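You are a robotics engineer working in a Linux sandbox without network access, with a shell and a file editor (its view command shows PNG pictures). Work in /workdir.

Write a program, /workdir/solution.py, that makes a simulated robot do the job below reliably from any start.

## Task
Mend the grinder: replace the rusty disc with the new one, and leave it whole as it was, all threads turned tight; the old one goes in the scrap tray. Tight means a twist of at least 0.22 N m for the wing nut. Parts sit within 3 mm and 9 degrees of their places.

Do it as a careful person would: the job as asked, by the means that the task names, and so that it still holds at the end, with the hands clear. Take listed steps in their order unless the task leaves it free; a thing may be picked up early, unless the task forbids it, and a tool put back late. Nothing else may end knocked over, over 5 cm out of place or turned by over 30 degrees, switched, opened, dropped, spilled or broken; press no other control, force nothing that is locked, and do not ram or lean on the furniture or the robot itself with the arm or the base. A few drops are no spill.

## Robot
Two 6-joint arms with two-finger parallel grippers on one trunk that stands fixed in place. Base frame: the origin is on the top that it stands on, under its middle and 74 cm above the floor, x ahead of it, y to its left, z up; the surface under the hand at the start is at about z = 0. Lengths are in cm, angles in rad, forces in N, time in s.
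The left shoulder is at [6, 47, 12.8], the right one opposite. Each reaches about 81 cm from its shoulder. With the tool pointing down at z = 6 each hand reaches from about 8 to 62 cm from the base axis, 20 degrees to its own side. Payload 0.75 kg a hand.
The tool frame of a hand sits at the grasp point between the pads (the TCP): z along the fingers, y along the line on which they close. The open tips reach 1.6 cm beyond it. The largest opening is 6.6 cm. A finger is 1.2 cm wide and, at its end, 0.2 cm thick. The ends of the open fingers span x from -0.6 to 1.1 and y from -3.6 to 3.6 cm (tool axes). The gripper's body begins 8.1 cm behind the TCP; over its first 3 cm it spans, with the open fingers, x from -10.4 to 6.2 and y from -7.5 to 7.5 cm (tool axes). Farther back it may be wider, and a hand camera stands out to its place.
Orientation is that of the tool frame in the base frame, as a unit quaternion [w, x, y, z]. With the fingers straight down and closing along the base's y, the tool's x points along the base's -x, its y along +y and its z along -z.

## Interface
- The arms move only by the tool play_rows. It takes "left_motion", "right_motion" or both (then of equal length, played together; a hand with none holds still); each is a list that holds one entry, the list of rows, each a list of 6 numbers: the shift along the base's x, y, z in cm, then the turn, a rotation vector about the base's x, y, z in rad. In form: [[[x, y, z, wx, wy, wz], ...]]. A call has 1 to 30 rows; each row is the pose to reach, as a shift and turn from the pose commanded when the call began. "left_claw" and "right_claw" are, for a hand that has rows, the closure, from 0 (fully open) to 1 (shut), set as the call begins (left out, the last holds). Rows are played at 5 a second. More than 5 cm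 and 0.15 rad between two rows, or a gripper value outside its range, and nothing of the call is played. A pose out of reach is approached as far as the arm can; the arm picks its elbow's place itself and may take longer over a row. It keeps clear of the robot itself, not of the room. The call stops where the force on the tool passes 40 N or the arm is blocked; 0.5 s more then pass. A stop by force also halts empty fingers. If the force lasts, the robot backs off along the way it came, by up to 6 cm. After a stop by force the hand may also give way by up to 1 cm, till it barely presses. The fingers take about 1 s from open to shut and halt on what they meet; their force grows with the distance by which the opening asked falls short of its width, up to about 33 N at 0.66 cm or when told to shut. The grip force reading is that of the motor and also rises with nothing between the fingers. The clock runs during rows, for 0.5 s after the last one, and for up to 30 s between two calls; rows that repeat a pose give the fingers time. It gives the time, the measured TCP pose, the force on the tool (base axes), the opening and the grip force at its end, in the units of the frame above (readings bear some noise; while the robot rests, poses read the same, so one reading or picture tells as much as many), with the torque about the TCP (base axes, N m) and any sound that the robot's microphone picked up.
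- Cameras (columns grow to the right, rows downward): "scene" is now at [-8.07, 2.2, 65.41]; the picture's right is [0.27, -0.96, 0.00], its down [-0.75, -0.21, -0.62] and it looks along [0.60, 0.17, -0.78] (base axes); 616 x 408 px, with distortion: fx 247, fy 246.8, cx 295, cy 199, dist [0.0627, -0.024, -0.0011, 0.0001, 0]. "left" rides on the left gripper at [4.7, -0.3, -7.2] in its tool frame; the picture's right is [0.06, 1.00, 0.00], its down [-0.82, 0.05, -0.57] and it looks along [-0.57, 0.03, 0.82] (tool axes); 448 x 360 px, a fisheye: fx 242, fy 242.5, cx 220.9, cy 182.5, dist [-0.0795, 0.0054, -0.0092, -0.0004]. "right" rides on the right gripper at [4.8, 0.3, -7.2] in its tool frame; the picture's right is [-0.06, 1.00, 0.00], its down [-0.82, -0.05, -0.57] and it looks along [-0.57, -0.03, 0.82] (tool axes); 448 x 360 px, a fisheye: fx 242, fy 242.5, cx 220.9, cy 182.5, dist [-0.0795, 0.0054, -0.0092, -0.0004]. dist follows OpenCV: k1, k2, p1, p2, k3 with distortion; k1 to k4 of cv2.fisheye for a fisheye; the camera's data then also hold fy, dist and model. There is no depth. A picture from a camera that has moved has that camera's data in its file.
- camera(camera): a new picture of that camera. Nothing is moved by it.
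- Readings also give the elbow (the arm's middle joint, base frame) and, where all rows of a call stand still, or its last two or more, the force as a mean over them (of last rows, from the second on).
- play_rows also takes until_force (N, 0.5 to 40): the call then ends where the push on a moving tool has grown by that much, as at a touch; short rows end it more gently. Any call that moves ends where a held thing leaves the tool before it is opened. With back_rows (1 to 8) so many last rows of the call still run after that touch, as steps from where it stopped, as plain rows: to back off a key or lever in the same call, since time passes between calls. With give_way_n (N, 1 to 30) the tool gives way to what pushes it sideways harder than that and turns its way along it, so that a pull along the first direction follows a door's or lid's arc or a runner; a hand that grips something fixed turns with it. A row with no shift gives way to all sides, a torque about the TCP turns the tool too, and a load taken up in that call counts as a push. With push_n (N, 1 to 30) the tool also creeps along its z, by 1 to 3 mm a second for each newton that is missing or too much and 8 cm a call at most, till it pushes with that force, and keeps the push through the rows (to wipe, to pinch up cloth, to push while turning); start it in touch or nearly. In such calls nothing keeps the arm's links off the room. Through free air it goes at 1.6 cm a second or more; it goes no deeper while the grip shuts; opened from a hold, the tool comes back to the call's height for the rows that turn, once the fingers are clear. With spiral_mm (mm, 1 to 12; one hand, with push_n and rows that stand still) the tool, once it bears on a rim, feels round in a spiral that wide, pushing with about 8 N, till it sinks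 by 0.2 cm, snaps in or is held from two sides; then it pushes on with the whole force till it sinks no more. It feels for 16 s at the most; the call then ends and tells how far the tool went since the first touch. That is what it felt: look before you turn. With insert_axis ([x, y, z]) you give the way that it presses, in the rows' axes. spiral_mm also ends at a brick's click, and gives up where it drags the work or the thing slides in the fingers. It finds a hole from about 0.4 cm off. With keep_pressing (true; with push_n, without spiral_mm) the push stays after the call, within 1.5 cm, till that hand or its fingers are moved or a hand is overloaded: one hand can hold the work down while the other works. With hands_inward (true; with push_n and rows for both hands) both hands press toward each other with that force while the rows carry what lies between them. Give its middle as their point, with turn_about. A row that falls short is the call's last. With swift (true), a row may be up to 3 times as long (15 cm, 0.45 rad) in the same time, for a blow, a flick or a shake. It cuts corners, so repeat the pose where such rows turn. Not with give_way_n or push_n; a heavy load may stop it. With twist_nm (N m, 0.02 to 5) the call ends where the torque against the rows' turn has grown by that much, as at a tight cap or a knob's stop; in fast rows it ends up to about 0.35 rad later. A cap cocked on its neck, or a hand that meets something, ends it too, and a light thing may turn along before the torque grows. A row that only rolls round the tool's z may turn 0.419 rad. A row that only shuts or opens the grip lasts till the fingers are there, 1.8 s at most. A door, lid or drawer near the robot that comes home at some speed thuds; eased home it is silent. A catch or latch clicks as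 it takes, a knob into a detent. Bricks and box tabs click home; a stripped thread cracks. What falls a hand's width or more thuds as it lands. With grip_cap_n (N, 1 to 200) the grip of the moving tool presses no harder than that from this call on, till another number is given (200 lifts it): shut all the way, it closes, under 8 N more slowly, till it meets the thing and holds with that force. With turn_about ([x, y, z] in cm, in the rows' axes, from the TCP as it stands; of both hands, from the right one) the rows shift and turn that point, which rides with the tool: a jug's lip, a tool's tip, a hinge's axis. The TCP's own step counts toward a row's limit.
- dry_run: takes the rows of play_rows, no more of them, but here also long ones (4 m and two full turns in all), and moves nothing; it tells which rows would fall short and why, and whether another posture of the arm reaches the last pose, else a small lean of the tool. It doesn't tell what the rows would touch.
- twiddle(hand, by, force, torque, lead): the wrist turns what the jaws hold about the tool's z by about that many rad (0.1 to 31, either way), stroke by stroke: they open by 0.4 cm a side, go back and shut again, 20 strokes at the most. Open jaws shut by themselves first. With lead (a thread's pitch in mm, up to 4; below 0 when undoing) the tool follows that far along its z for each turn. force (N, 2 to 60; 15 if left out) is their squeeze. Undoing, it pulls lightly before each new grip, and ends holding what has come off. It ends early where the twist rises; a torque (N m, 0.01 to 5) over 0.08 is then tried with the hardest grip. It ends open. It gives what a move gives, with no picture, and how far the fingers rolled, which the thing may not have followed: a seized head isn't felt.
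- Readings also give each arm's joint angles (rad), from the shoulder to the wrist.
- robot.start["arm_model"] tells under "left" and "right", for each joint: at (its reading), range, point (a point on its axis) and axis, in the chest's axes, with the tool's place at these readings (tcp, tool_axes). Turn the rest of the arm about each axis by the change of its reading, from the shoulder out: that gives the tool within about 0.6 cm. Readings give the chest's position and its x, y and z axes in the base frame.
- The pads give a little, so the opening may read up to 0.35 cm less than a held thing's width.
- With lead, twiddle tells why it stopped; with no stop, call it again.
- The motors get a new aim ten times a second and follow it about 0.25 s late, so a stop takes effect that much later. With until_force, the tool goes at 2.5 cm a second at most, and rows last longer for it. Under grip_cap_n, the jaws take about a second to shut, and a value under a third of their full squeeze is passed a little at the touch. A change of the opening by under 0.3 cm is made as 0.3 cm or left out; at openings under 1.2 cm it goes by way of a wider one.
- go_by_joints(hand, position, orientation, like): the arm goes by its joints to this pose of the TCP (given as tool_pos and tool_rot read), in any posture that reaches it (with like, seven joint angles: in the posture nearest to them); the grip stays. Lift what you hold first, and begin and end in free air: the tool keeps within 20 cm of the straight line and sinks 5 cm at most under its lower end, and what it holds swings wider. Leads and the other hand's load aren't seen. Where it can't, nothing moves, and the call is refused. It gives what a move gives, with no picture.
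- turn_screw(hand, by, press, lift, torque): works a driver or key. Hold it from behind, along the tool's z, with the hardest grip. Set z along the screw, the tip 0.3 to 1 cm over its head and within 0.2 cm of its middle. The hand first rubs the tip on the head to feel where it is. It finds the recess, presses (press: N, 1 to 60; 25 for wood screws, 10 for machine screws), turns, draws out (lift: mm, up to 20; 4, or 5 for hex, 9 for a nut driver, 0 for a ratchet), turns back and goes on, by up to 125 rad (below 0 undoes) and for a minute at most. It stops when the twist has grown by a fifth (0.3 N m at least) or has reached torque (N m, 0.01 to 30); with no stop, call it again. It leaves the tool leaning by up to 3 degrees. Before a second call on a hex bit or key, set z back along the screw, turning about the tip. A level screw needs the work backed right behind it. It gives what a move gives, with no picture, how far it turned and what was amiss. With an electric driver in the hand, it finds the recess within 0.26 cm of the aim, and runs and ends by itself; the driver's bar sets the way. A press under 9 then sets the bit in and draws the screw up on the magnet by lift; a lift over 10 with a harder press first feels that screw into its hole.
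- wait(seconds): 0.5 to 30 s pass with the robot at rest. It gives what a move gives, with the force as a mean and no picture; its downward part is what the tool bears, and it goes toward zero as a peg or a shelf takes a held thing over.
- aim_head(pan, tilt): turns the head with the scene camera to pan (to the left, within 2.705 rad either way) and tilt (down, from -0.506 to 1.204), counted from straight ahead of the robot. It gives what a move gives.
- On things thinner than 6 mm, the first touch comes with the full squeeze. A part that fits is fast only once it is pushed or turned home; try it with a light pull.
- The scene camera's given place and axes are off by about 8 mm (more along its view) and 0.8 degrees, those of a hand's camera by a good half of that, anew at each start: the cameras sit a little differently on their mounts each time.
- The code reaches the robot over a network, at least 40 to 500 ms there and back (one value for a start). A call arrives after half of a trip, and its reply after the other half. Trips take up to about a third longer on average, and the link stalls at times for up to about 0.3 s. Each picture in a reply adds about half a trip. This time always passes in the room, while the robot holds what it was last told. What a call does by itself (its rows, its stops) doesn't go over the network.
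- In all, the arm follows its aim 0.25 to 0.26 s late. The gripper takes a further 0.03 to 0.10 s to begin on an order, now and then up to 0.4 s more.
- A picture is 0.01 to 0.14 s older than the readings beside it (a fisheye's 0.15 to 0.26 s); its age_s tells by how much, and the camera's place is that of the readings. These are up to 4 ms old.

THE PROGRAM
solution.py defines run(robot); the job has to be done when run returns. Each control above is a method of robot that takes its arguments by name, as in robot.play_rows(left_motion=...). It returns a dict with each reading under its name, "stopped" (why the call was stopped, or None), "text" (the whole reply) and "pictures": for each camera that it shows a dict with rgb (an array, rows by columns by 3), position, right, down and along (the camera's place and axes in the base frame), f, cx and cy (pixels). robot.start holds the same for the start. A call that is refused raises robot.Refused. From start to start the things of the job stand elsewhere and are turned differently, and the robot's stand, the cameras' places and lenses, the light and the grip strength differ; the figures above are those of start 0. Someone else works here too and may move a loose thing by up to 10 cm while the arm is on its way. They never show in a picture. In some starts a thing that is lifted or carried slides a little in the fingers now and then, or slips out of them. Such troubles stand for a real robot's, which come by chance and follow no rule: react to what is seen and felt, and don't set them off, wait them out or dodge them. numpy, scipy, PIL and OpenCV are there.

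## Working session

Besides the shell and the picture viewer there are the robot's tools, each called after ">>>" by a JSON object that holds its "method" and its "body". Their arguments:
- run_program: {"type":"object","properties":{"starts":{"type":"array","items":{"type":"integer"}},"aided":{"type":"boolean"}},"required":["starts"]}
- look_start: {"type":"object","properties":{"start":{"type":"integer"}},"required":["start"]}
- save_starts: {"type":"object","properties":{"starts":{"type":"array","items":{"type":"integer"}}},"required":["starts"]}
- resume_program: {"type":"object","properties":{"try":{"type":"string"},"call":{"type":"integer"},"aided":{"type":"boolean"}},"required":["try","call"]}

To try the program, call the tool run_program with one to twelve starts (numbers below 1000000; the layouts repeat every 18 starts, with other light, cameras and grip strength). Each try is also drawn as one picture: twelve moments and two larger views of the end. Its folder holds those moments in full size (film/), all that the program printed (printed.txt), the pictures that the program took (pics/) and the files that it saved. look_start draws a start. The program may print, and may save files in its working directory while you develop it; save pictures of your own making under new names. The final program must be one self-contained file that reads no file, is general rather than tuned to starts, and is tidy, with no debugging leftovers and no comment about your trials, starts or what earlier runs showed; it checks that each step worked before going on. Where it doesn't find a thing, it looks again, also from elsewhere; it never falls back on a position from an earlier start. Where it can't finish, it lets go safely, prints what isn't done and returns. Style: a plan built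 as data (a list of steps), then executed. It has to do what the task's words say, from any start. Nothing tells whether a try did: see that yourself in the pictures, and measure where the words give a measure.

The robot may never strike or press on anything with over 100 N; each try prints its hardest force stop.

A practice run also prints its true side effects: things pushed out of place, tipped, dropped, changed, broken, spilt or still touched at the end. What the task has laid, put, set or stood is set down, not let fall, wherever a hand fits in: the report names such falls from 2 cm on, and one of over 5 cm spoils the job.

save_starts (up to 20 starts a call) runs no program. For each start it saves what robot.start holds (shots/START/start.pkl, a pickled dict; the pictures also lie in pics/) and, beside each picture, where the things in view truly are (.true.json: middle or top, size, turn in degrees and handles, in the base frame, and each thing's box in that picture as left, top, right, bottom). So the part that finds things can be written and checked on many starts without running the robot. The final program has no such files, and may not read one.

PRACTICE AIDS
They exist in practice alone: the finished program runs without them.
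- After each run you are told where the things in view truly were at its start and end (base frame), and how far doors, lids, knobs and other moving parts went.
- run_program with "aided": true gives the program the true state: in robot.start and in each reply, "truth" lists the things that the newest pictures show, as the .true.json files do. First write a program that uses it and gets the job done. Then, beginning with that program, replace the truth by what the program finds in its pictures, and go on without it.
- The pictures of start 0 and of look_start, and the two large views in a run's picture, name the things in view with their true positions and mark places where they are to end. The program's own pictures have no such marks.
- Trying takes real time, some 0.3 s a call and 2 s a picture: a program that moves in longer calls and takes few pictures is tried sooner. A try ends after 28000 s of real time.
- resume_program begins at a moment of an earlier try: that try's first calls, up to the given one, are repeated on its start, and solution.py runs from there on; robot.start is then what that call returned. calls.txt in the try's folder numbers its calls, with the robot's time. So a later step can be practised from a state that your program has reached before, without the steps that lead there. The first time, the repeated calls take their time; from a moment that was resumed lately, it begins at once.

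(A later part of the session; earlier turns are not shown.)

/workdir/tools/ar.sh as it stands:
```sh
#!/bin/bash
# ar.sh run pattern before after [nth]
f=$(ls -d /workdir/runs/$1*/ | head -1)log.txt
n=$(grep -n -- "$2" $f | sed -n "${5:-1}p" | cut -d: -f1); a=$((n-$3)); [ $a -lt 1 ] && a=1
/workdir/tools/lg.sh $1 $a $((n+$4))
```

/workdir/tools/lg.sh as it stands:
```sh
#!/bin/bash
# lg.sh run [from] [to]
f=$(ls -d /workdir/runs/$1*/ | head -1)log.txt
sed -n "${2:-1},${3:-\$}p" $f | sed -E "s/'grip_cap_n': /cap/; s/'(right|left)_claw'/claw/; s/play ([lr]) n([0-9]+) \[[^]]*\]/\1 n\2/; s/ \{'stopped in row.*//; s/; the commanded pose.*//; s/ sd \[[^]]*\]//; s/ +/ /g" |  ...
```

View /workdir/runs/026_start7/film.png

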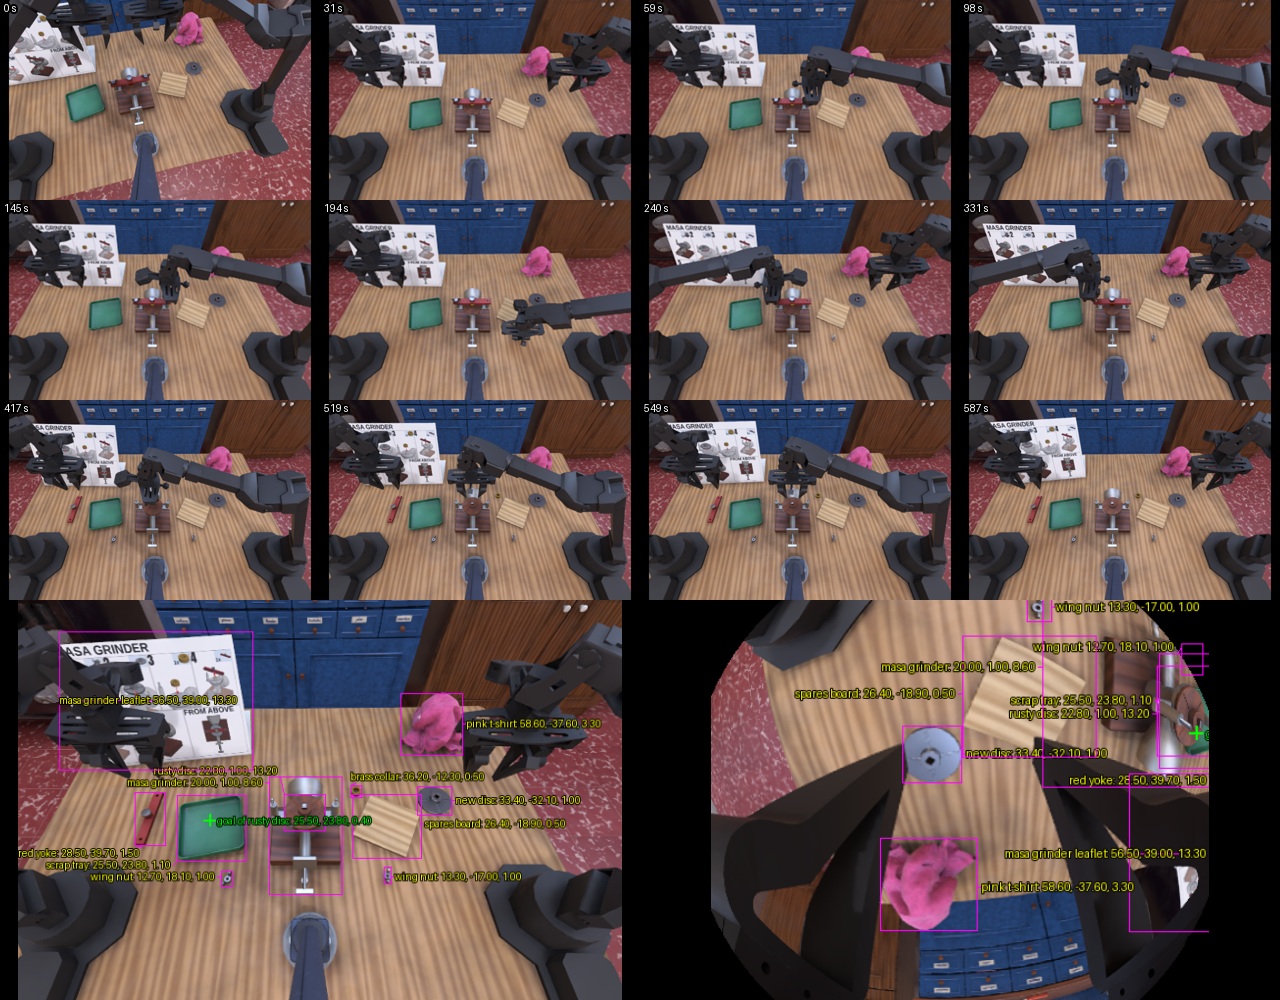

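```bash
cd /workdir && for k in 1 2; do echo ---- 11/$k; W=200 tools/ar.sh 026_start11 '!!!' 8 14 $k; done; echo ---- 12;  W=200 tools/ar.sh 026_start12 '!!!' 6 16 1
```

```text
---- 11/1
#203 camera scene
 fit joined score 0.56 n 612 strain 5.5 step [0.52 1.57 1.40 0.34 -0.33 0.93] [23.25 2.64 1.43] lean 0.5 hd 1
< free_spot [13.00 -15.00 0.00] lean 0.0 hd -0 [([22.8, 1.0, 16.8], -90.0, 0)] [([20.0, 1.0, 8.6], -90.0, 0)]
> set_down brass collar 
> travel 
#204 t408 r n8 -> [22.69 1.33 23.67] lean 1.1 hd 90 F [0.50 4.30 2.60] Tz 0.0 op 2.58 gf 33.2 
#205 t413 r n23 -> [13.12 -15.54 22.81] lean 1.1 hd 0 F [-0.60 0.70 -0.10] Tz 0.0 op 2.58 gf 32.8 
#206 t414 r n13 -> [13.03 -15.79 17.75] lean 0.4 hd 0 F [0.70 -0.20 1.50] Tz -0.03 op 0.0 gf 23.6 stopped in row 4 (right hand): the held thing left the tool
!!! lay_aside brass collar: the right arm was stopped: stopped in row 4 (right hand): the held thing left the tool
> recover 
#207 t415 r n1 {cap30, claw: 1.0} -> [13.00 -15.79 17.74] lean 0.4 hd 0 F [0.02 0.16 0.36] Tz 0.02 op 0.0 gf 22.8 
#208 t417 r n5 -> [13.03 -15.82 17.41] lean 0.5 hd -0 F [0.75 3.94 0.87] Tz 0.03 op 0.0 gf 23.5 
#209 t418 r n1 {cap200, claw: 0.24} -> [13.02 -15.86 17.38] lean 0.6 hd -0 F [0.59 3.62 0.97] Tz 0.01 op 4.96 gf 0.0 
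#210 t421 r n11 -> [13.09 -15.94 21.23] lean 1.1 hd -1 F [0.60 2.20 1.80] Tz 0.01 op 4.96 gf 0.2 
> pick_up brass collar
> find brass collar
> travel 
#211 t424 r n11 -> [12.79 -16.21 7.92] lean 0.4 hd -0 F [-0.90 -1.50 -2.20] Tz 0.0 op 4.96 gf 0.2 
#212 camera right
 best COLLAR score 0.83 n 187 strain 0.7 step [-0.12 0.37 0.06 -0.10 0.32 3.05] [12.88 -15.42 0.06] lean 0.3 hd 3
 fit COLLAR score 0.83 n 191 strain 0.2 step [-0.00 -0.00 0.06 -0.32 0.59 3.77] [12.88 -15.42 0.06] lean 0.7 hd 7
#213 t426 r n1 {cap200, claw: 0.33} -> [12.86 -16.09 7.96] lean 0.1 hd -0 F [0.20 0.63 -0.71] Tz -0.01 op 4.35 gf 0.0 
> travel 
---- 11/2
#222 camera scene
 fit joined score 0.61 n 612 strain 5.8 step [0.57 1.60 1.30 0.52 -0.34 0.98] [23.30 2.67 1.31] lean 0.6 hd 1
< free_spot [9.00 -14.00 0.00] lean 0.0 hd -0 [([13.2, -15.4, 3.6], 173.0, 0)] [([20.0, 1.0, 8.6], -90.0, 0)]
> set_down brass collar 
> travel 
#223 t442 r n13 -> [13.30 -14.77 23.18] lean 0.5 hd -0 F [-0.30 0.80 -0.30] Tz -0.01 op 2.56 gf 33.7 
#224 t444 r n7 -> [9.08 -14.02 22.80] lean 0.3 hd -0 F [0.20 -0.10 0.20] Tz -0.02 op 2.56 gf 32.7 
#225 t446 r n13 -> [9.23 -14.32 7.26] lean 0.3 hd 0 F [-0.40 -0.40 3.10] Tz -0.01 op 0.0 gf 23.6 stopped in row 8 (right hand): the held thing left the tool
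!!! lay_aside brass collar: the right arm was stopped: stopped in row 8 (right hand): the held thing left the tool
> recover 
#226 t447 r n1 {cap30, claw: 1.0} -> [9.23 -14.34 7.23] lean 0.3 hd 0 F [0.04 0.55 0.34] Tz 0.0 op 0.0 gf 24.1 
#227 t449 r n5 -> [9.38 -14.38 7.25] lean 0.4 hd 0 F [0.00 1.41 -1.75] Tz 0.01 op 0.0 gf 23.4 
#228 t450 r n1 {cap200, claw: 0.24} -> [9.41 -14.41 7.20] lean 0.2 hd 1 F [0.16 3.12 -0.78] Tz 0.01 op 5.04 gf 0.0 
#229 t453 r n11 -> [9.60 -14.47 11.30] lean 0.4 hd 1 F [0.10 0.30 -0.10] Tz -0.04 op 5.04 gf 0.0 
> pick_up brass collar
> find brass collar
> travel 
#230 t455 r n7 -> [9.12 -14.45 8.00] lean 0.2 hd -0 F [-0.60 -1.10 -0.50] Tz 0.0 op 5.04 gf 0.1 
#231 camera right
 best COLLAR score 0.85 n 191 strain 0.2 step [-0.23 0.05 0.03 0.09 0.16 1.79] [9.00 -14.29 0.03] lean 0.2 hd 2
 fit COLLAR score 0.86 n 191 strain 0.0 step [-0.00 -0.00 0.03 0.02 0.21 2.06] [9.00 -14.29 0.03] lean 0.2 hd 4
#232 t457 r n1 {cap200, claw: 0.33} -> [9.12 -14.42 8.01] lean 0.2 hd -0 F [-0.17 -1.22 -1.12] Tz -0.03 op 4.44 gf 0.1 
> travel 
---- 12
< free_spot [14.00 18.00 0.00] lean 0.0 hd -0 [([23.0, 7.3, 20.5], 66.0, 5), ([28.0, -15.5, 1.0], -22.0, 0)] [([20.0, 1.0, 8.6], -90.0, 0)]
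> set_down left nut 
> travel 
#159 t310 l n6 -> [23.15 7.50 23.14] lean 4.8 hd 89 F [-0.50 -0.20 -0.40] Tz -0.02 op 1.2 gf 28.1 
#160 t315 l n20 -> [14.00 18.03 23.40] lean 1.3 hd -0 F [0.40 -2.20 0.90] Tz 0.0 op 1.2 gf 28.1 
#161 t317 l n13 -> [13.93 18.57 6.40] lean 0.3 hd -0 F [-0.50 -0.10 0.80] Tz 0.02 op 0.0 gf 15.4 stopped in row 8 (left hand): the held thing left the tool
!!! lay_aside left nut: the left arm was stopped: stopped in row 8 (left hand): the held thing left the tool
> recover 
#162 t318 l n1 {cap30, claw: 1.0} -> [13.92 18.57 6.39] lean 0.3 hd -0 F [0.07 0.00 -0.03] Tz 0.0 op 0.0 gf 15.9 
#163 t320 l n5 -> [13.95 18.54 6.30] lean 0.1 hd -0 F [0.42 -1.50 1.17] Tz -0.02 op 0.0 gf 15.7 
#164 t321 l n1 {cap200, claw: 0.24} -> [13.99 18.56 6.29] lean 0.2 hd 0 F [0.28 -0.38 1.10] Tz 0.0 op 5.02 gf 0.1 
#165 t324 l n11 -> [14.07 18.54 10.06] lean 0.2 hd 1 F [-0.50 0.20 1.80] Tz 0.01 op 5.02 gf 0.2 
> pick_up left nut
> find left nut
> travel 
#166 t326 l n6 -> [13.93 18.70 7.75] lean 0.3 hd -0 F [0.80 -0.60 -0.90] Tz 0.04 op 5.02 gf 0.0 
#167 camera left
 best NUT score 0.76 n 237 strain 0.7 step [0.04 -0.20 0.04 0.77 0.42 68.52] [13.95 18.37 0.04] lean 0.8 hd 69
 fit NUT score 0.77 n 235 strain 0.4 step [0.00 0.01 0.06 1.24 -0.19 0.02] [13.94 18.38 0.06] lean 1.3 hd 69
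#168 t328 l n1 {cap200, claw: 0.24} -> [13.93 18.69 7.78] lean 0.2 hd -0 F [0.32 -1.04 -1.25] Tz 0.0 op 5.02 gf 0.0 
> travel 
#169 t330 l n9 -> [13.94 18.36 4.95] lean 1.1 hd -21 F [0.00 -0.40 -1.10] Tz -0.01 op 5.02 gf 0.0 
#170 camera left
```

```bash
cd /workdir && for k in 1 2; do echo ---- 16/$k; W=200 tools/ar.sh 026_start16 '!!!' 8 16 $k; done; for k in 3 4; do echo ---- 16/$k; W=200 tools/ar.sh 026_start16 '!!!' 8 2 $k; done
```

```text
---- 16/1
#252 t500 r n5 -> [24.39 -32.25 3.23] lean 9.7 hd -20 F [-0.10 -0.50 -2.00] Tz 0.05 op 4.38 gf 0.1 
> take new disc 
#253 t501 r n1 {cap30, claw: 1.0} -> [24.37 -32.22 3.23] lean 9.7 hd -20 F [-0.16 -0.17 -0.34] Tz -0.03 op 2.72 gf 33.3 
#254 t504 r n12 {'until_force': 18} -> [24.31 -32.25 6.10] lean 9.6 hd -19 F [-1.10 -0.40 -4.10] Tz 0.01 op 2.72 gf 33.1 
< take None [([24.3, -32.2, 4.6], -19.0, 10)] [([20.0, 1.0, 8.6], -90.0, 0)]
> bring_over new disc 
> travel 
#255 t506 r n12 -> [24.43 -32.00 10.60] lean 9.8 hd -19 F [0.30 -0.30 -3.40] Tz 0.01 op 0.0 gf 23.3 stopped in row 4 (right hand): the held thing left the tool
!!! fit new disc: the right arm was stopped: stopped in row 4 (right hand): the held thing left the tool
> recover 
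#256 t507 r n1 {cap30, claw: 1.0} -> [24.43 -32.00 10.62] lean 9.8 hd -19 F [-0.29 -0.59 -0.32] Tz 0.0 op 0.0 gf 23.1 
#257 t508 r n5 -> [24.41 -31.99 10.39] lean 10.0 hd -19 F [0.27 0.17 2.01] Tz -0.01 op 0.0 gf 23.3 
#258 t510 r n1 {cap200, claw: 0.24} -> [24.39 -32.01 10.34] lean 10.0 hd -19 F [0.19 0.25 1.66] Tz 0.01 op 5.02 gf 0.0 
#259 t513 r n11 -> [24.38 -32.06 13.79] lean 9.7 hd -20 F [1.20 0.70 -0.80] Tz 0.01 op 5.02 gf 0.1 
> pick_up new disc
> find new disc
> travel 
#260 t515 r n10 -> [24.27 -32.05 7.96] lean 0.4 hd -0 F [-1.50 -2.00 -0.40] Tz -0.01 op 5.02 gf 0.0 
#261 camera right
 best DISC score 0.66 n 629 strain 3.7 step [-0.65 -0.06 0.44 4.21 -6.52 -1.46] [23.79 -31.84 0.44] lean 7.8 hd -21
 fit DISC score 0.67 n 626 strain 0.9 step [-0.01 -0.01 0.42 5.04 -6.97 -2.59] [23.78 -31.84 0.42] lean 8.6 hd -23
#262 t518 r n1 {cap200, claw: 0.32} -> [24.31 -31.96 7.94] lean 0.3 hd -0 F [-0.28 0.03 0.68] Tz -0.04 op 4.51 gf 0.0 
> travel 
#263 t520 r n12 -> [23.20 -32.01 6.17] lean 9.2 hd -23 F [-0.40 0.50 1.20] Tz -0.02 op 4.51 gf 0.1 
#264 camera right
---- 16/2
#328 t644 l n5 -> [24.12 35.08 1.96] lean 1.2 hd -1 F [0.60 -0.50 -1.50] Tz 0.03 op 3.9 gf 0.1 
> take red yoke 
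#329 t645 l n1 {cap30, claw: 1.0} -> [24.14 35.10 1.97] lean 1.1 hd -1 F [0.67 -0.53 -0.44] Tz 0.05 op 2.14 gf 33.4 
#330 t648 l n12 {'until_force': 18} -> [24.47 35.00 5.20] lean 1.5 hd -1 F [0.80 -0.20 -2.10] Tz 0.01 op 2.14 gf 33.2 
< take None [([24.5, 34.9, 4.7], -1.0, 1)] [([20.0, 1.0, 8.6], -90.0, 0)]
> bring_over red yoke 
> travel 
#331 t650 l n13 -> [24.90 34.88 12.08] lean 2.4 hd -2 F [0.70 0.00 -2.70] Tz -0.04 op 0.0 gf 24.8 stopped in row 5 (left hand): the held thing left the tool
!!! fit red yoke: the left arm was stopped: stopped in row 5 (left hand): the held thing left the tool
> recover 
#332 t651 l n1 {cap30, claw: 1.0} -> [24.87 34.90 12.11] lean 2.5 hd -2 F [0.22 0.05 -0.04] Tz -0.02 op 0.0 gf 24.4 
#333 t652 l n5 -> [25.55 34.75 11.89] lean 3.6 hd -2 F [-2.26 1.37 -0.40] Tz 0.02 op 0.0 gf 24.7 
#334 t654 l n1 {cap200, claw: 0.24} -> [25.61 34.72 11.90] lean 3.9 hd -2 F [-0.47 0.67 0.15] Tz -0.01 op 5.02 gf 0.0 
#335 t657 l n11 -> [26.48 34.43 15.84] lean 5.6 hd -2 F [-0.70 0.70 0.20] Tz -0.02 op 5.02 gf 0.1 
> pick_up red yoke
> find red yoke
> travel 
#336 t659 l n8 -> [26.84 34.23 23.16] lean 6.8 hd -2 F [-2.00 0.90 -0.10] Tz -0.02 op 5.02 gf 0.0 
#337 t661 l n7 -> [24.97 34.85 22.84] lean 0.7 hd -0 F [1.40 -2.40 0.90] Tz -0.01 op 5.02 gf 0.1 
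#338 t664 l n11 -> [24.65 35.19 7.83] lean 0.6 hd 0 F [0.70 -0.90 -0.20] Tz -0.02 op 5.02 gf 0.0 
#339 camera left
 best YOKE score 0.20 n 393 strain 6.4 step [-0.68 0.65 -0.46 -0.50 0.43 89.44] [24.21 35.58 -0.46] lean 0.6 hd 88
 best YOKE score 0.68 n 531 strain 0.4 step [0.07 0.23 -0.05 -0.07 0.59 0.04] [24.36 37.75 -0.05] lean 0.6 hd 89
 fit YOKE score 0.68 n 531 strain 0.1 step [-0.00 0.00 -0.05 -0.07 0.61 -0.00] [24.36 37.75 -0.05] lean 0.6 hd 89
#340 t667 l n1 {cap200, claw: 0.4} -> [24.65 35.16 7.92] lean 0.4 hd 0 F [1.40 -1.55 -0.40] Tz -0.04 op 3.94 gf 0.0 
---- 16/3
#362 t713 l n5 -> [22.88 0.92 17.40] lean 1.1 hd -90 F [-0.24 -0.35 -3.49] Tz -0.01 op 2.14 gf 32.5 
#363 t714 l n1 {cap200, claw: 0.4} -> [22.92 0.92 17.45] lean 1.0 hd -90 F [0.00 0.00 -2.32] Tz -0.02 op 3.94 gf 0.1 
#364 t716 l n8 -> [22.88 1.05 21.54] lean 1.1 hd -90 F [0.10 -1.70 -0.20] Tz 0.04 op 3.94 gf 0.0 
#365 camera left
< let_go [([22.8, 1.0, 16.8], -90.0, 0)] [([20.0, 1.0, 8.6], -90.0, 0)]
> check_seat red yoke 
 fit joined score 0.38 n 1021 strain 0.7 step [-0.03 -0.00 0.01 -0.05 -0.06 0.05] [22.88 1.02 0.08] lean 0.1 hd 0
 fit joined score 0.38 n 1020 strain 0.5 step [-0.03 -0.00 0.01 -0.09 -0.07 0.09] [22.88 1.02 0.08] lean 0.1 hd 0
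!!! fit red yoke: the grinder is not where it was
> recover 
#366 t718 l n5 -> [22.88 1.04 21.56] lean 1.1 hd -90 F [0.60 -1.10 0.52] Tz -0.02 op 3.94 gf 0.1 
---- 16/4
#387 t759 l n5 -> [22.95 0.88 17.35] lean 1.2 hd -90 F [0.06 -0.25 -2.66] Tz -0.01 op 2.14 gf 32.6 
#388 t760 l n1 {cap200, claw: 0.4} -> [22.99 0.85 17.27] lean 1.2 hd -90 F [1.84 -4.95 0.25] Tz 0.04 op 3.94 gf 0.0 
#389 t762 l n8 -> [22.96 0.85 21.04] lean 1.4 hd -90 F [-2.10 3.30 -2.60] Tz -0.02 op 3.94 gf 0.0 
#390 camera left
< let_go [([22.9, 1.0, 16.8], -90.0, 0)] [([20.0, 1.0, 8.6], -90.0, 0)]
> check_seat red yoke 
 fit joined score 0.38 n 997 strain 1.4 step [-0.01 0.01 -0.00 0.02 -0.13 -0.07] [22.92 1.05 0.07] lean 0.2 hd 0
 fit joined score 0.37 n 1000 strain 0.8 step [-0.01 0.01 0.00 -0.05 -0.13 -0.09] [22.92 1.05 0.07] lean 0.2 hd 0
!!! fit red yoke: the grinder is not where it was
> recover 
#391 t764 l n5 -> [22.96 0.84 21.08] lean 1.4 hd -90 F [-1.32 3.50 -2.23] Tz 0.0 op 3.94 gf 0.1 
```

```bash
cd /workdir && for s in 8 11; do echo == $s; grep -n "^<\|^>>>\|!!!" runs/026_start$s/log.txt | awk '{print}' | sed -E 's/\[\(\[/(/g' | cut -c1-170 | grep -n "" | awk -F'[(]' '{k=$NF; if (k!=p || /!!!|>>>/) print; p=k}' | cut -d: -f2- ; done
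```

```text
== 8
1:>>> withdraw
7:>>> find_grinder
17:>>> calibrate left
32:>>> calibrate right
49:>>> lay_aside right nut
69:< regrip None (22.8, 7.2, 17.3], -90.0, 0), ([22.8, -5.2, 17.4], 90.0, 0)] (20.0, 1.0, 8.6], -90.0, 0)]
75:< regrip None (22.9, 7.1, 17.3], -91.0, 0), ([22.8, -5.3, 17.4], -92.0, 0)] (20.0, 0.9, 8.6], -91.0, 0)]
169:>>> lay_aside left nut
192:< regrip None (23.0, 7.1, 17.4], 89.0, 0), ([14.3, -15.9, 1.0], -23.0, 0)] (20.0, 0.9, 8.6], -91.0, 0)]
324:>>> lay_aside red yoke
342:< take None (23.0, 0.8, 19.5], -91.0, 0)] (20.0, 0.9, 8.6], -91.0, 0)]
363:>>> lay_aside brass collar
384:< take None (22.9, 1.0, 16.9], -91.0, 1)] (20.0, 0.9, 8.6], -91.0, 0)]
405:>>> scrap rusty disc
424:< take None (22.8, 1.0, 16.9], -91.0, 0)] (20.0, 0.9, 8.6], -91.0, 0)]
450:>>> fit new disc
477:< take None (29.4, -32.5, 4.9], 79.0, 0)] (20.0, 0.9, 8.6], -91.0, 0)]
510:>>> fit brass collar
537:< take None (22.2, -16.8, 3.6], 180.0, 0)] (20.0, 0.9, 8.6], -91.0, 0)]
566:>>> fit red yoke
591:< take None (31.9, 16.3, 4.5], 0.0, 0)] (20.0, 0.9, 8.6], -91.0, 0)]
627:>>> screw_on left nut
653:< take None (14.1, 17.8, 4.3], -23.0, 1), ([14.3, -15.9, 1.0], -23.0, 0)] (20.0, 0.9, 8.6], -91.0, 0)]
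674:!!! screw_on left nut: the left nut did not take the thread
695:< bring_over True (24.1, 7.1, 17.9], -59.0, 0), ([14.3, -15.9, 1.0], -23.0, 0)] (20.6, 1.3, 8.6], -96.0, 0)]
782:>>> screw_on right nut
807:< take None (24.1, 7.2, 17.3], -88.0, 0), ([14.3, -15.9, 4.1], -23.0, 0)] (20.6, 1.3, 8.6], -96.0, 0)]
917:>>> withdraw
921:!!! done 1042.0
== 11
1:>>> withdraw
7:>>> find_grinder
19:>>> calibrate left
34:>>> calibrate right
51:>>> lay_aside right nut
71:< regrip None (22.8, 7.2, 17.3], -90.0, 0), ([22.8, -5.2, 17.4], 89.0, 0)] (20.0, 1.0, 8.6], -90.0, 0)]
167:>>> lay_aside left nut
190:< regrip None (22.8, 7.2, 17.4], 90.0, 0), ([31.0, -14.1, 1.0], -22.0, 0)] (20.0, 1.0, 8.6], -90.0, 0)]
287:>>> lay_aside red yoke
305:< take None (22.8, 0.9, 19.4], -90.0, 0)] (20.0, 1.0, 8.6], -90.0, 0)]
326:>>> lay_aside brass collar
345:< take None (22.8, 1.0, 16.8], -90.0, 0)] (20.0, 1.0, 8.6], -90.0, 0)]
355:!!! lay_aside brass collar: the right arm was stopped: stopped in row 4 (right hand): the held thing left the tool; the commanded pose is now the measured one
381:< take None (13.2, -15.4, 3.6], 173.0, 0)] (20.0, 1.0, 8.6], -90.0, 0)]
391:!!! lay_aside brass collar: the right arm was stopped: stopped in row 8 (right hand): the held thing left the tool; the commanded pose is now the measured one
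416:< take None (9.3, -14.1, 3.5], 157.0, 1)] (20.0, 1.0, 8.6], -90.0, 0)]
437:>>> scrap rusty disc
455:< take None (22.7, 1.1, 16.8], -90.0, 0)] (20.0, 1.0, 8.6], -90.0, 0)]
481:>>> fit new disc
507:< take None (30.9, -32.4, 4.6], 4.0, 10)] (20.0, 1.0, 8.6], -90.0, 0)]
539:>>> fit brass collar
570:< take None (35.7, -12.3, 2.8], 158.0, 0)] (20.0, 1.0, 8.6], -90.0, 0)]
601:>>> fit red yoke
626:< take None (30.8, 41.0, 4.4], 1.0, 0)] (20.0, 1.0, 8.6], -90.0, 0)]
656:>>> screw_on left nut
680:< take None (9.0, 15.6, 4.2], -23.0, 1), ([31.0, -14.1, 1.0], -22.0, 0)] (20.0, 1.0, 8.6], -90.0, 0)]
787:>>> screw_on right nut
818:< take None (22.8, 7.2, 17.3], 67.0, 0), ([31.0, -14.0, 4.1], -22.0, 0)] (20.0, 1.0, 8.6], -90.0, 0)]
921:< regrip None (22.6, 6.0, 17.6], 52.0, 3), ([19.5, -6.0, 17.6], -36.0, 3)] (18.8, 0.6, 8.8], -104.0, 3)]
923:!!! screw_on right nut: the jaws did not close on the right nut
958:< check_seat True (23.5, 5.8, 17.3], 52.0, 0), ([20.4, -6.2, 17.3], -162.0, 0)] (19.2, 0.5, 8.6], -105.0, 0)]
961:>>> withdraw
966:!!! done 1111.0
```

```bash
cd /workdir && W=190 tools/lg.sh 026_start8 654 700; echo; W=190 tools/lg.sh 026_start11 895 960
```

```text
> bring_over left nut 
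> travel 
#383 t717 l n12 -> [13.77 18.04 22.06] lean 0.8 hd 158 F [-1.10 2.30 -0.80] Tz -0.05 op 1.27 gf 32.9 
#384 t723 l n27 -> [18.58 12.36 21.24] lean 0.1 hd -53 F [-1.40 3.50 -2.10] Tz -0.03 op 1.27 gf 33.0 
#385 t730 l n30 -> [23.18 6.83 20.91] lean 1.2 hd 98 F [-0.60 1.20 -0.90] Tz 0.01 op 1.27 gf 33.3 
#386 camera left
 fit NUT score 0.62 n 279 strain 0.3 step [0.01 -0.02 -0.03 0.21 -0.74 0.18] [23.18 6.84 18.87] lean 1.6 hd 8
 fit joined score 0.66 n 737 strain 0.1 step [-0.04 0.01 0.01 -0.02 -0.03 -0.07] [22.73 0.76 -0.01] lean 0.1 hd -1
#387 t732 l n6 -> [22.74 7.02 20.21] lean 0.7 hd 97 F [-0.10 0.30 -1.10] Tz -0.02 op 1.27 gf 32.7 
#388 camera left
 fit NUT score 0.66 n 279 strain 0.1 step [-0.01 -0.01 -0.01 -0.04 0.43 -0.15] [22.74 6.92 18.16] lean 0.4 hd 7
 fit joined score 0.68 n 743 strain 0.7 step [0.06 -0.01 -0.01 0.04 -0.11 0.05] [22.78 0.76 -0.03] lean 0.1 hd -1
#389 t734 l n6 -> [22.83 7.12 19.45] lean 0.4 hd 97 F [0.80 0.00 -1.20] Tz -0.02 op 1.27 gf 32.4 
#390 t736 l n5 -> [22.77 7.06 19.54] lean 0.6 hd 98 F [-1.10 2.40 -2.50] Tz 0.0 op 1.27 gf 33.2 
#391 t738 l n10 -> [22.84 6.92 19.20] lean 1.0 hd 98 F [0.00 0.20 7.30] Tz -0.04 op 1.27 gf 33.3 
#392 t740 l n9 -> [22.89 6.79 19.08] lean 1.6 hd 98 F [0.40 0.10 7.00] Tz 0.0 op 1.27 gf 33.0 
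< bring_over True [([23.0, 6.6, 18.1], -82.0, 8), ([14.3, -15.9, 1.0], -23.0, 0)] [([20.0, 0.9, 8.6], -91.0, 0)]
#393 t742 l n5 -> [22.93 6.69 19.10] lean 1.9 hd 97 F [-0.05 -0.44 5.42] Tz -0.04 op 1.27 gf 33.3 
#394 t748 l n19 {'twist_nm': 0.2} -> [23.36 7.64 18.87] lean 0.2 hd 133 F [-2.60 12.30 -1.60] Tz 0.08 op 1.22 gf 32.9 
#395 t750 l n5 -> [23.42 7.73 19.20] lean 0.1 hd 133 F [-1.14 2.75 -2.31] Tz 0.02 op 1.22 gf 32.4 
!!! screw_on left nut: the left nut did not take the thread
> recover 
#396 t750 l n1 {cap30, claw: 1.0} -> [23.42 7.72 19.22] lean 0.1 hd 133 F [-1.36 2.64 -2.22] Tz -0.02 op 1.22 gf 33.0 
#397 t753 l n11 -> [23.41 7.61 22.99] lean 0.5 hd 133 F [1.30 -2.80 0.50] Tz -0.01 op 1.22 gf 33.3 
> screw_on left nut
> start_thread left nut
> bring_over left nut 
> travel 
#398 t754 l n2 -> [23.43 7.57 22.84] lean 0.4 hd 138 F [0.30 1.50 1.00] Tz -0.02 op 1.22 gf 33.3 
#399 t761 l n30 -> [23.05 7.18 22.00] lean 0.9 hd -51 F [0.20 -1.70 2.30] Tz -0.04 op 1.22 gf 33.3 
#400 t768 l n30 -> [22.75 7.05 21.39] lean 0.5 hd 98 F [0.30 0.10 -0.50] Tz 0.0 op 1.22 gf 33.4 
#401 camera left
 fit NUT score 0.38 n 273 strain 1.2 step [0.02 0.07 -0.01 1.21 1.00 -0.44] [22.76 7.05 19.33] lean 1.9 hd 7
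 fit NUT score 0.60 n 262 strain 4.5 step [-0.01 0.08 0.12 10.58 -2.16 23.53] [22.73 7.06 19.46] lean 11.2 hd 32
 fit joined score 0.63 n 637 strain 18.4 step [0.57 0.05 -0.01 -0.37 -0.20 -5.38] [23.30 0.80 -0.03] lean 0.4 hd -6
#402 t770 l n9 -> [23.82 7.38 20.63] lean 11.6 hd 98 F [0.60 -1.90 -0.10] Tz 0.01 op 1.22 gf 33.1 
#403 camera left
 fit NUT score 0.62 n 264 strain 0.3 step [0.01 0.00 -0.01 0.83 -0.25 0.09] [23.90 7.01 18.71] lean 0.4 hd 31
 fit joined score 0.62 n 826 strain 1.7 step [0.05 -0.09 -0.00 -0.27 -0.10 -0.04] [23.27 0.81 -0.03] lean 0.3 hd -6
#404 t773 l n7 -> [23.89 7.46 19.61] lean 11.8 hd 97 F [-0.20 -0.10 1.00] Tz 0.01 op 1.22 gf 33.2 
#405 t776 l n11 -> [23.97 7.49 18.77] lean 12.7 hd 98 F [0.70 -2.40 4.80] Tz -0.02 op 1.22 gf 32.9 
< bring_over True [([24.1, 7.1, 17.9], -59.0, 0), ([14.3, -15.9, 1.0], -23.0, 0)] [([20.6, 1.3, 8.6], -96.0, 0)]
#406 t777 l n5 -> [23.96 7.49 18.77] lean 13.0 hd 98 F [1.18 -2.85 6.68] Tz 0.02 op 1.22 gf 32.6 
#407 t782 l n19 {'twist_nm': 0.2} -> [23.91 7.44 18.83] lean 13.3 hd 136 F [-0.30 -1.60 3.50] Tz 0.06 op 1.27 gf 32.8 
#408 t783 l n5 -> [23.90 7.46 18.84] lean 13.1 hd 135 F [0.71 -4.09 -10.67] Tz 0.08 op 1.27 gf 33.0 
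#409 t785 l n5 -> [23.91 7.47 18.84] lean 13.1 hd 135 F [0.18 -2.68 1.73] Tz 0.04 op 1.24 gf 33.3 
< start_thread None [([24.1, 7.1, 17.8], -24.0, 0), ([14.3, -15.9, 1.0], -23.0, 0)] [([20.6, 1.3, 8.6], -96.0, 0)]

#521 t1022 r n1 {cap30, claw: 1.0} -> [22.76 -4.95 18.30] lean 0.3 hd 86 F [1.75 4.70 1.61] Tz 0.05 op 1.2 gf 33.4 
#522 t1024 r n11 {'twist_nm': 0.15} -> [22.68 -5.23 18.29] lean 2.6 hd -93 F [-1.30 -4.60 -0.80] Tz 0.05 op 1.22 gf 32.7 
> regrip right nut 
#523 t1026 r n1 {cap200, claw: 0.24} -> [22.73 -5.16 18.40] lean 2.4 hd -94 F [-0.36 -1.55 -1.18] Tz -0.02 op 5.03 gf 0.1 
#524 t1028 r n8 -> [22.56 -5.03 18.36] lean 0.4 hd 86 F [-0.80 -1.10 -1.30] Tz 0.01 op 5.03 gf 0.1 
< regrip None [([22.8, 7.2, 17.3], 67.0, 0), ([22.8, -5.2, 17.4], -70.0, 0)] [([20.0, 1.0, 8.6], -90.0, 0)]
#525 t1029 r n1 {cap30, claw: 1.0} -> [22.75 -5.10 18.40] lean 0.4 hd 86 F [-0.92 -2.66 -0.68] Tz 0.03 op 1.2 gf 33.0 
#526 t1032 r n11 {'twist_nm': 0.15} -> [22.71 -5.10 18.35] lean 2.5 hd -93 F [-0.30 -2.00 -1.80] Tz 0.09 op 1.2 gf 33.7 
> regrip right nut 
#527 t1034 r n1 {cap200, claw: 0.24} -> [22.67 -5.17 18.48] lean 2.6 hd -94 F [-0.80 -2.91 -2.49] Tz 0.06 op 5.01 gf 0.1 
#528 t1036 r n8 -> [22.56 -5.11 18.23] lean 0.3 hd 86 F [-1.00 -1.90 -2.40] Tz 0.02 op 5.01 gf 0.0 
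< regrip None [([22.8, 7.2, 17.3], 67.0, 0), ([22.8, -5.2, 17.4], 110.0, 0)] [([20.0, 1.0, 8.6], -90.0, 0)]
#529 t1037 r n1 {cap30, claw: 1.0} -> [22.76 -5.12 18.29] lean 0.3 hd 86 F [-0.12 -0.68 -0.86] Tz 0.02 op 1.2 gf 32.8 
#530 t1040 r n11 {'twist_nm': 0.15} -> [22.70 -5.04 18.27] lean 2.4 hd -93 F [-0.20 -2.10 -2.50] Tz 0.09 op 1.2 gf 33.1 
> regrip right nut 
#531 t1041 r n1 {cap200, claw: 0.24} -> [22.69 -5.05 18.32] lean 2.4 hd -93 F [-0.59 -1.14 -2.22] Tz 0.01 op 5.0 gf 0.1 
#532 t1044 r n8 -> [25.01 -5.74 18.55] lean 1.4 hd 83 F [9.20 1.30 1.00] Tz 0.06 op 4.86 gf 0.0 
#533 t1046 r n9 -> [26.03 -6.37 18.30] lean 1.2 hd 80 F [9.10 -3.30 -1.20] Tz 0.01 op 4.86 gf 0.1 
#534 t1049 r n12 -> [25.74 -6.37 18.35] lean 0.9 hd 80 F [8.60 -6.40 -0.70] Tz 0.12 op 4.86 gf 0.1 
#535 t1052 r n11 -> [25.07 -6.17 18.35] lean 0.4 hd 81 F [11.50 -4.20 4.30] Tz 0.16 op 4.84 gf 0.0 
#536 t1055 r n10 -> [23.94 -5.48 18.36] lean 0.3 hd 82 F [10.70 -4.20 3.90] Tz 0.24 op 4.84 gf 0.0 
#537 t1057 r n7 -> [23.86 -5.34 18.37] lean 0.6 hd 82 F [11.60 -2.90 4.10] Tz 0.16 op 4.83 gf 0.0 
#538 t1059 r n7 -> [23.78 -5.30 18.42] lean 0.7 hd 82 F [14.90 0.90 7.70] Tz 0.16 op 4.82 gf 0.1 
#539 t1061 r n7 -> [23.52 -5.20 18.52] lean 1.0 hd 82 F [13.30 0.20 8.40] Tz 0.15 op 4.82 gf 0.0 
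#540 t1063 r n6 -> [23.32 -5.02 18.53] lean 0.6 hd 83 F [14.50 1.00 9.40] Tz 0.16 op 4.82 gf 0.0 
#541 t1064 r n6 -> [22.97 -4.93 18.66] lean 1.2 hd 83 F [14.30 1.30 9.40] Tz 0.07 op 4.8 gf 0.0 
< regrip None [([22.6, 6.0, 17.6], 52.0, 3), ([19.5, -6.0, 17.6], -36.0, 3)] [([18.8, 0.6, 8.8], -104.0, 3)]
#542 t1066 r n1 {cap30, claw: 1.0} -> [18.52 -3.74 18.31] lean 1.7 hd 87 F [5.29 0.11 2.69] Tz 0.03 op 0.0 gf 25.6 
!!! screw_on right nut: the jaws did not close on the right nut
> recover 
#543 t1067 r n5 -> [14.27 -2.97 17.91] lean 3.6 hd 91 F [0.04 0.82 0.29] Tz -0.01 op 0.0 gf 26.0 
#544 t1069 r n1 {cap200, claw: 0.24} -> [14.24 -3.01 17.83] lean 3.7 hd 91 F [0.24 2.04 1.04] Tz 0.05 op 5.03 gf 0.1 
#545 t1072 r n12 -> [10.10 -2.49 21.01] lean 5.9 hd 94 F [-0.30 -2.20 -2.50] Tz -0.01 op 5.03 gf 0.0 
> screw_on right nut
> reach_for right nut 
#546 t1073 r n1 {cap200, claw: 0.24} -> [10.09 -2.49 21.02] lean 5.9 hd 94 F [-0.53 -2.56 -2.12] Tz -0.01 op 5.03 gf 0.0 
> travel 
#547 t1075 r n6 -> [7.22 -2.16 22.93] lean 6.6 hd 98 F [0.60 4.70 0.80] Tz 0.03 op 5.03 gf 0.0 
#548 t1078 r n11 -> [21.03 -4.30 23.03] lean 0.2 hd 93 F [1.50 4.90 2.40] Tz -0.02 op 5.03 gf 0.1 
#549 t1080 r n7 -> [21.77 -4.84 21.56] lean 0.9 hd 91 F [0.90 3.70 2.20] Tz -0.01 op 5.03 gf 0.1 
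#550 camera right
 fit joined score 0.27 n 1096 strain 28.5 step [-0.77 -1.11 -0.10 -0.14 -0.40 -1.59] [21.99 0.03 -0.10] lean 0.5 hd -2
 fit joined score 0.45 n 1149 strain 3.6 step [-0.85 -1.26 0.01 -0.24 -0.12 -14.66] [21.90 -0.12 0.01] lean 0.3 hd -15
 best NUT score 0.61 n 300 strain 1.2 step [-0.01 0.02 -0.03 -0.43 -0.24 80.94] [20.27 -6.06 16.27] lean 0.4 hd -114
#551 t1085 r n17 -> [19.99 -6.18 19.47] lean 1.5 hd 157 F [-0.50 -0.20 -0.40] Tz 0.02 op 5.03 gf 0.1 
#552 t1087 r n5 -> [20.25 -6.17 19.48] lean 0.5 hd 156 F [-0.10 -0.80 -1.20] Tz 0.03 op 5.03 gf 0.1 
#553 t1089 r n5 -> [20.09 -6.09 19.49] lean 0.3 hd 156 F [-0.30 -0.90 -0.20] Tz -0.01 op 5.03 gf 0.1 
#554 camera right
 fit joined score 0.51 n 1116 strain 1.6 step [0.01 -0.06 0.01 0.04 -0.19 -0.08] [21.86 -0.10 0.01] lean 0.2 hd -15
#555 t1091 r n7 -> [20.16 -6.18 18.16] lean 0.6 hd 156 F [0.10 2.70 0.70] Tz -0.01 op 5.03 gf 0.0 
#556 t1093 r n5 -> [20.15 -6.02 18.21] lean 0.3 hd 156 F [0.60 3.10 0.80] Tz -0.02 op 5.03 gf 0.1 
#557 t1094 r n1 {cap30, claw: 1.0} -> [20.16 -5.98 18.20] lean 0.2 hd 156 F [1.02 2.66 -0.40] Tz -0.06 op 1.27 gf 33.4 
#558 t1098 r n15 {'twist_nm': 0.15} -> [20.46 -6.09 18.11] lean 2.4 hd -1 F [0.30 2.90 0.30] Tz -0.11 op 1.2 gf 33.2 stopped in row 11 (right hand): the torque grew by the amount asked
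#559 t1099 r n1 -> [20.48 -6.10 18.11] lean 2.4 hd -4 F [-0.10 -1.00 0.80] Tz 0.19 op 1.22 gf 32.6 
#560 t1100 r n1 -> [20.48 -6.12 18.11] lean 2.4 hd -10 F [-0.20 -2.40 0.50] Tz 0.29 op 1.22 gf 32.7 
#561 t1100 r n1 -> [20.50 -6.12 18.11] lean 2.4 hd -4 F [0.80 3.50 0.00] Tz -0.15 op 1.2 gf 32.6 
#562 t1102 r n1 {cap200, claw: 0.24} -> [20.49 -6.12 18.11] lean 2.4 hd -3 F [0.59 0.95 -0.31] Tz 0.03 op 5.01 gf 0.0 
#563 t1104 r n9 -> [20.63 -6.49 21.01] lean 3.7 hd -2 F [1.10 3.60 1.60] Tz 0.0 op 5.01 gf 0.1 
#564 camera right
 best NUT score 0.66 n 306 strain 4.2 step [0.07 0.03 0.15 -1.93 -1.10 40.33] [20.22 -6.14 16.45] lean 2.1 hd -73
> check_seat right nut 
 fit joined score 0.43 n 1040 strain 6.0 step [0.16 -0.08 -0.04 -0.39 -0.34 -0.20] [21.97 -0.19 -0.03] lean 0.5 hd -15
 fit NUT score 0.65 n 304 strain 1.3 step [0.07 -0.09 0.17 -2.47 -0.10 0.07] [20.15 -6.14 16.49] lean 2.4 hd -73
< check_seat True [([23.5, 5.8, 17.3], 52.0, 0), ([20.4, -6.2, 17.3], -162.0, 0)] [([19.2, 0.5, 8.6], -105.0, 0)]
< screw_on None [([23.5, 5.8, 17.3], 52.0, 0), ([20.4, -6.2, 17.3], -162.0, 0)] [([19.2, 0.5, 8.6], -105.0, 0)]
=== checkpoint after step 13 call 564
```

```bash
cd /workdir && W=190 tools/ar.sh 026_start9 '!!!' 12 45 1; echo; W=190 tools/ar.sh 026_start9 '!!!' 12 10 5; echo; W=190 tools/ar.sh 026_start17 '!!!' 10 14 1
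```

```text
#236 t446 l n14 {'until_force': 18} -> [22.99 0.67 18.42] lean 0.3 hd -90 F [-1.40 2.20 -4.10] Tz -0.02 op 2.74 gf 33.3 
< take None [([22.9, 0.9, 16.8], -90.0, 0)] [([20.0, 1.0, 8.6], -91.0, 0)]
> find scrap tray 
#237 camera scene
 fit joined score 0.60 n 472 strain 0.7 step [-0.52 0.10 0.19 0.43 0.03 -0.27] [22.47 1.17 0.14] lean 0.4 hd -1
> travel 
#238 t448 l n7 -> [23.03 0.61 22.89] lean 0.3 hd -90 F [-0.90 1.00 -2.60] Tz -0.02 op 2.74 gf 33.3 
#239 t452 l n18 -> [27.62 32.64 23.63] lean 0.9 hd -0 F [-1.40 1.50 -3.90] Tz 0.01 op 2.74 gf 33.2 
#240 t455 l n12 -> [27.62 32.99 7.66] lean 0.4 hd 0 F [-0.80 1.20 -3.50] Tz -0.01 op 2.74 gf 32.9 
#241 camera left
 fit DISC score 0.39 n 692 strain 0.3 step [-0.00 -0.01 0.01 -0.95 0.11 0.09] [27.22 32.97 4.99] lean 0.4 hd 90
 fit DISC score 0.39 n 693 strain 0.0 step [-0.00 -0.01 0.01 -0.99 0.08 0.09] [27.22 32.97 4.99] lean 0.4 hd 90
!!! scrap rusty disc: the rusty disc is not to be seen in the hand
> recover 
#242 t456 l n1 {cap30, claw: 1.0} -> [27.65 32.95 7.69] lean 0.3 hd 0 F [-0.62 0.81 -4.19] Tz 0.02 op 2.74 gf 33.0 
#243 t459 l n11 -> [27.90 32.76 12.38] lean 0.6 hd 0 F [-1.60 1.20 -2.00] Tz -0.04 op 2.74 gf 33.2 
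> find scrap tray 
#244 camera scene
 fit joined score 0.70 n 472 strain 0.5 step [-0.49 0.10 0.12 0.34 -0.02 -0.24] [22.51 1.16 0.07] lean 0.3 hd -1
> travel 
#245 t461 l n6 -> [26.50 31.71 12.05] lean 0.3 hd -0 F [-2.00 1.80 -3.90] Tz -0.01 op 2.74 gf 32.9 
#246 t463 l n7 -> [26.43 31.77 7.88] lean 0.8 hd 0 F [0.10 -0.30 -4.00] Tz 0.03 op 2.74 gf 32.6 
#247 camera left
 fit DISC score 0.39 n 693 strain 0.3 step [-0.00 -0.01 0.02 -0.71 0.48 -0.02] [26.01 31.79 5.20] lean 0.3 hd 90
 fit DISC score 0.39 n 693 strain 0.0 step [-0.00 -0.01 0.02 -0.77 0.42 -0.02] [26.01 31.79 5.20] lean 0.2 hd 90
!!! scrap rusty disc: the rusty disc is not to be seen in the hand
> recover 
#248 t464 l n1 {cap30, claw: 1.0} -> [26.45 31.76 7.91] lean 0.6 hd 0 F [0.45 -0.16 -4.14] Tz -0.01 op 2.74 gf 32.6 
#249 t467 l n11 -> [26.81 31.55 12.38] lean 0.5 hd 0 F [-1.10 -0.20 -1.80] Tz -0.03 op 2.74 gf 33.2 
> find scrap tray 
#250 camera scene
 fit joined score 0.70 n 472 strain 0.5 step [-0.49 0.10 0.10 0.36 0.01 -0.25] [22.51 1.16 0.05] lean 0.3 hd -1
> travel 
#251 t470 l n7 -> [25.97 31.45 7.58] lean 0.9 hd 0 F [0.10 0.30 -3.90] Tz -0.01 op 2.74 gf 33.0 
#252 camera left
 fit DISC score 0.39 n 689 strain 0.1 step [-0.00 -0.01 0.02 0.12 0.52 -0.21] [25.54 31.47 4.91] lean 1.0 hd 90
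 fit DISC score 0.39 n 688 strain 0.0 step [-0.00 -0.01 0.04 0.55 0.51 -0.66] [25.54 31.47 4.92] lean 1.4 hd 90
!!! scrap rusty disc: the rusty disc is not to be seen in the hand
> recover 
#253 t471 l n1 {cap30, claw: 1.0} -> [25.99 31.43 7.60] lean 0.8 hd 0 F [-0.14 0.31 -4.38] Tz 0.0 op 2.74 gf 32.6 
#254 t473 l n11 -> [26.16 31.15 11.98] lean 0.2 hd -0 F [-0.50 -2.10 -1.10] Tz 0.02 op 2.74 gf 33.0 
> find scrap tray 
#255 camera scene
 fit joined score 0.70 n 473 strain 0.5 step [-0.46 0.10 0.06 0.37 -0.05 -0.22] [22.54 1.16 0.01] lean 0.3 hd -1
> travel 
#256 t476 l n7 -> [25.90 31.43 7.68] lean 0.7 hd 0 F [-2.20 1.60 -4.00] Tz -0.02 op 2.74 gf 32.8 
#257 camera left
 fit DISC score 0.40 n 691 strain 0.1 step [-0.00 -0.01 0.02 0.12 0.55 -0.03] [25.47 31.44 5.00] lean 1.1 hd 90
 best TRAY score 0.87 n 250 strain 10.9 step [1.84 -0.14 -0.48 0.03 0.16 50.59] [27.49 32.37 -0.48] lean 0.2 hd 98
 fit TRAY score 0.87 n 250 strain 0.5 step [0.00 0.00 -0.49 0.11 0.19 0.01] [27.49 32.37 -0.49] lean 0.2 hd 98
> set_down rusty disc 
> travel 
#258 t478 l n6 -> [28.15 32.19 7.84] lean 0.9 hd -0 F [3.20 -0.90 -3.60] Tz 0.04 op 2.74 gf 33.0 
#259 t480 l n7 -> [27.60 32.48 4.26] lean 1.0 hd -0 F [0.60 -0.50 -3.20] Tz -0.01 op 2.74 gf 33.0 
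#260 camera left
 fit DISC score 0.44 n 692 strain 0.0 step [0.01 -0.00 -0.00 0.09 -0.17 0.17] [27.20 32.52 1.57] lean 0.8 hd 90
#261 t483 l n13 {'until_force': 5} -> [27.85 32.37 3.02] lean 0.9 hd -0 F [1.40 -1.60 0.10] Tz -0.02 op 2.74 gf 32.9 stopped in row 8 (left hand): the force on the tool changed by as much as
> let_go rusty disc

#491 t897 l n26 -> [21.84 28.17 26.86] lean 1.3 hd 0 F [0.20 0.50 1.90] Tz -0.03 op 5.0 gf 0.1 
> travel 
#492 t900 r n12 -> [13.82 -16.24 22.89] lean 0.2 hd -0 F [0.10 0.50 -1.00] Tz 0.01 op 3.96 gf 0.0 
#493 t903 r n11 -> [13.37 -16.02 8.27] lean 0.5 hd -0 F [0.70 4.60 -1.00] Tz 0.03 op 3.96 gf 0.1 
#494 camera right
 best NUT score 0.75 n 247 strain 1.0 step [-0.01 -0.00 0.04 -1.03 0.40 0.26] [13.76 -15.85 0.03] lean 1.1 hd -113
 fit NUT score 0.76 n 247 strain 0.6 step [-0.00 -0.02 0.07 -1.44 0.67 0.06] [13.74 -15.83 0.05] lean 1.6 hd -113
#495 t905 r n1 {cap200, claw: 0.24} -> [13.36 -16.05 8.20] lean 0.3 hd -0 F [0.64 2.90 -1.24] Tz -0.01 op 5.04 gf 0.0 
> travel 
#496 t907 r n9 -> [13.88 -16.08 4.79] lean 0.5 hd -23 F [0.50 2.50 -0.80] Tz -0.02 op 5.04 gf 0.2 
#497 camera right
 fit NUT score 0.05 n 278 strain 1.0 step [-0.01 -0.02 -0.13 0.16 0.53 -0.39] [13.75 -15.83 -0.11] lean 1.1 hd -113
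!!! screw_on right nut: the right nut is no longer where it was
> recover 
#498 t909 r n5 -> [13.89 -16.08 4.80] lean 0.6 hd -23 F [0.65 2.16 -0.91] Tz -0.01 op 5.04 gf 0.0 
#499 t910 r n1 {cap200, claw: 0.24} -> [13.89 -16.08 4.81] lean 0.6 hd -23 F [0.36 1.98 -0.66] Tz -0.03 op 5.04 gf 0.0 
#500 t912 r n11 -> [13.95 -16.06 9.06] lean 1.1 hd -23 F [-0.80 -3.60 -0.10] Tz 0.03 op 5.04 gf 0.0 
> screw_on right nut
> start_thread right nut
> pick_up right nut
> find right nut
> travel 
#501 t915 r n9 -> [13.76 -15.89 7.74] lean 0.5 hd -0 F [0.70 1.60 -1.70] Tz 0.04 op 5.04 gf 0.0 

> find scrap tray 
#230 camera scene
 fit joined score 0.54 n 452 strain 4.3 step [1.31 -0.73 -1.29 0.11 -0.47 0.66] [24.35 0.25 -1.37] lean 0.5 hd -0
> travel 
#231 t508 l n7 -> [23.17 0.52 22.76] lean 0.5 hd -91 F [1.10 -2.40 -1.70] Tz 0.04 op 2.73 gf 33.7 
#232 t512 l n18 -> [29.58 31.95 23.50] lean 1.2 hd 0 F [-1.30 1.70 -1.90] Tz 0.01 op 2.73 gf 33.0 
#233 t516 l n12 -> [29.88 31.75 8.05] lean 0.3 hd -0 F [0.20 -0.30 -3.00] Tz 0.03 op 2.73 gf 32.9 
#234 camera left
 fit DISC score 0.39 n 662 strain 0.1 step [0.01 -0.01 0.03 -0.19 -0.11 0.71] [29.63 31.75 5.45] lean 0.4 hd 90
 fit DISC score 0.39 n 662 strain 0.0 step [0.01 -0.01 0.04 -0.17 -0.08 0.75] [29.63 31.75 5.45] lean 0.4 hd 90
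!!! scrap rusty disc: the rusty disc is not to be seen in the hand
> recover 
#235 t518 l n1 {cap30, claw: 1.0} -> [29.90 31.76 8.07] lean 0.3 hd -0 F [-0.05 -0.29 -3.18] Tz 0.02 op 2.73 gf 33.1 
#236 t520 l n11 -> [29.96 31.68 12.23] lean 0.6 hd -0 F [-1.60 0.80 -2.80] Tz -0.02 op 2.73 gf 33.2 
> find scrap tray 
#237 camera scene
 fit joined score 0.65 n 453 strain 4.5 step [1.33 -0.74 -1.29 -0.00 -0.54 0.67] [24.37 0.25 -1.37] lean 0.6 hd -0
> travel 
#238 t523 l n6 -> [28.67 30.83 12.24] lean 0.3 hd 0 F [0.20 -0.10 -2.00] Tz 0.01 op 2.73 gf 32.8 
#239 t526 l n7 -> [28.64 30.74 7.81] lean 0.3 hd 0 F [0.60 0.40 -2.70] Tz 0.0 op 2.73 gf 32.7 
#240 camera left
 fit DISC score 0.40 n 660 strain 0.4 step [-0.00 -0.00 0.06 -0.04 0.57 0.47] [28.37 30.75 5.23] lean 0.5 hd 91
 best TRAY score 0.88 n 211 strain 10.5 step [1.75 -0.19 -0.51 -0.13 0.32 37.18] [30.26 31.50 -0.51] lean 0.3 hd 71
 fit TRAY score 0.88 n 211 strain 0.5 step [0.00 -0.00 -0.51 -0.02 0.33 0.00] [30.27 31.50 -0.51] lean 0.3 hd 71
> set_down rusty disc 
```

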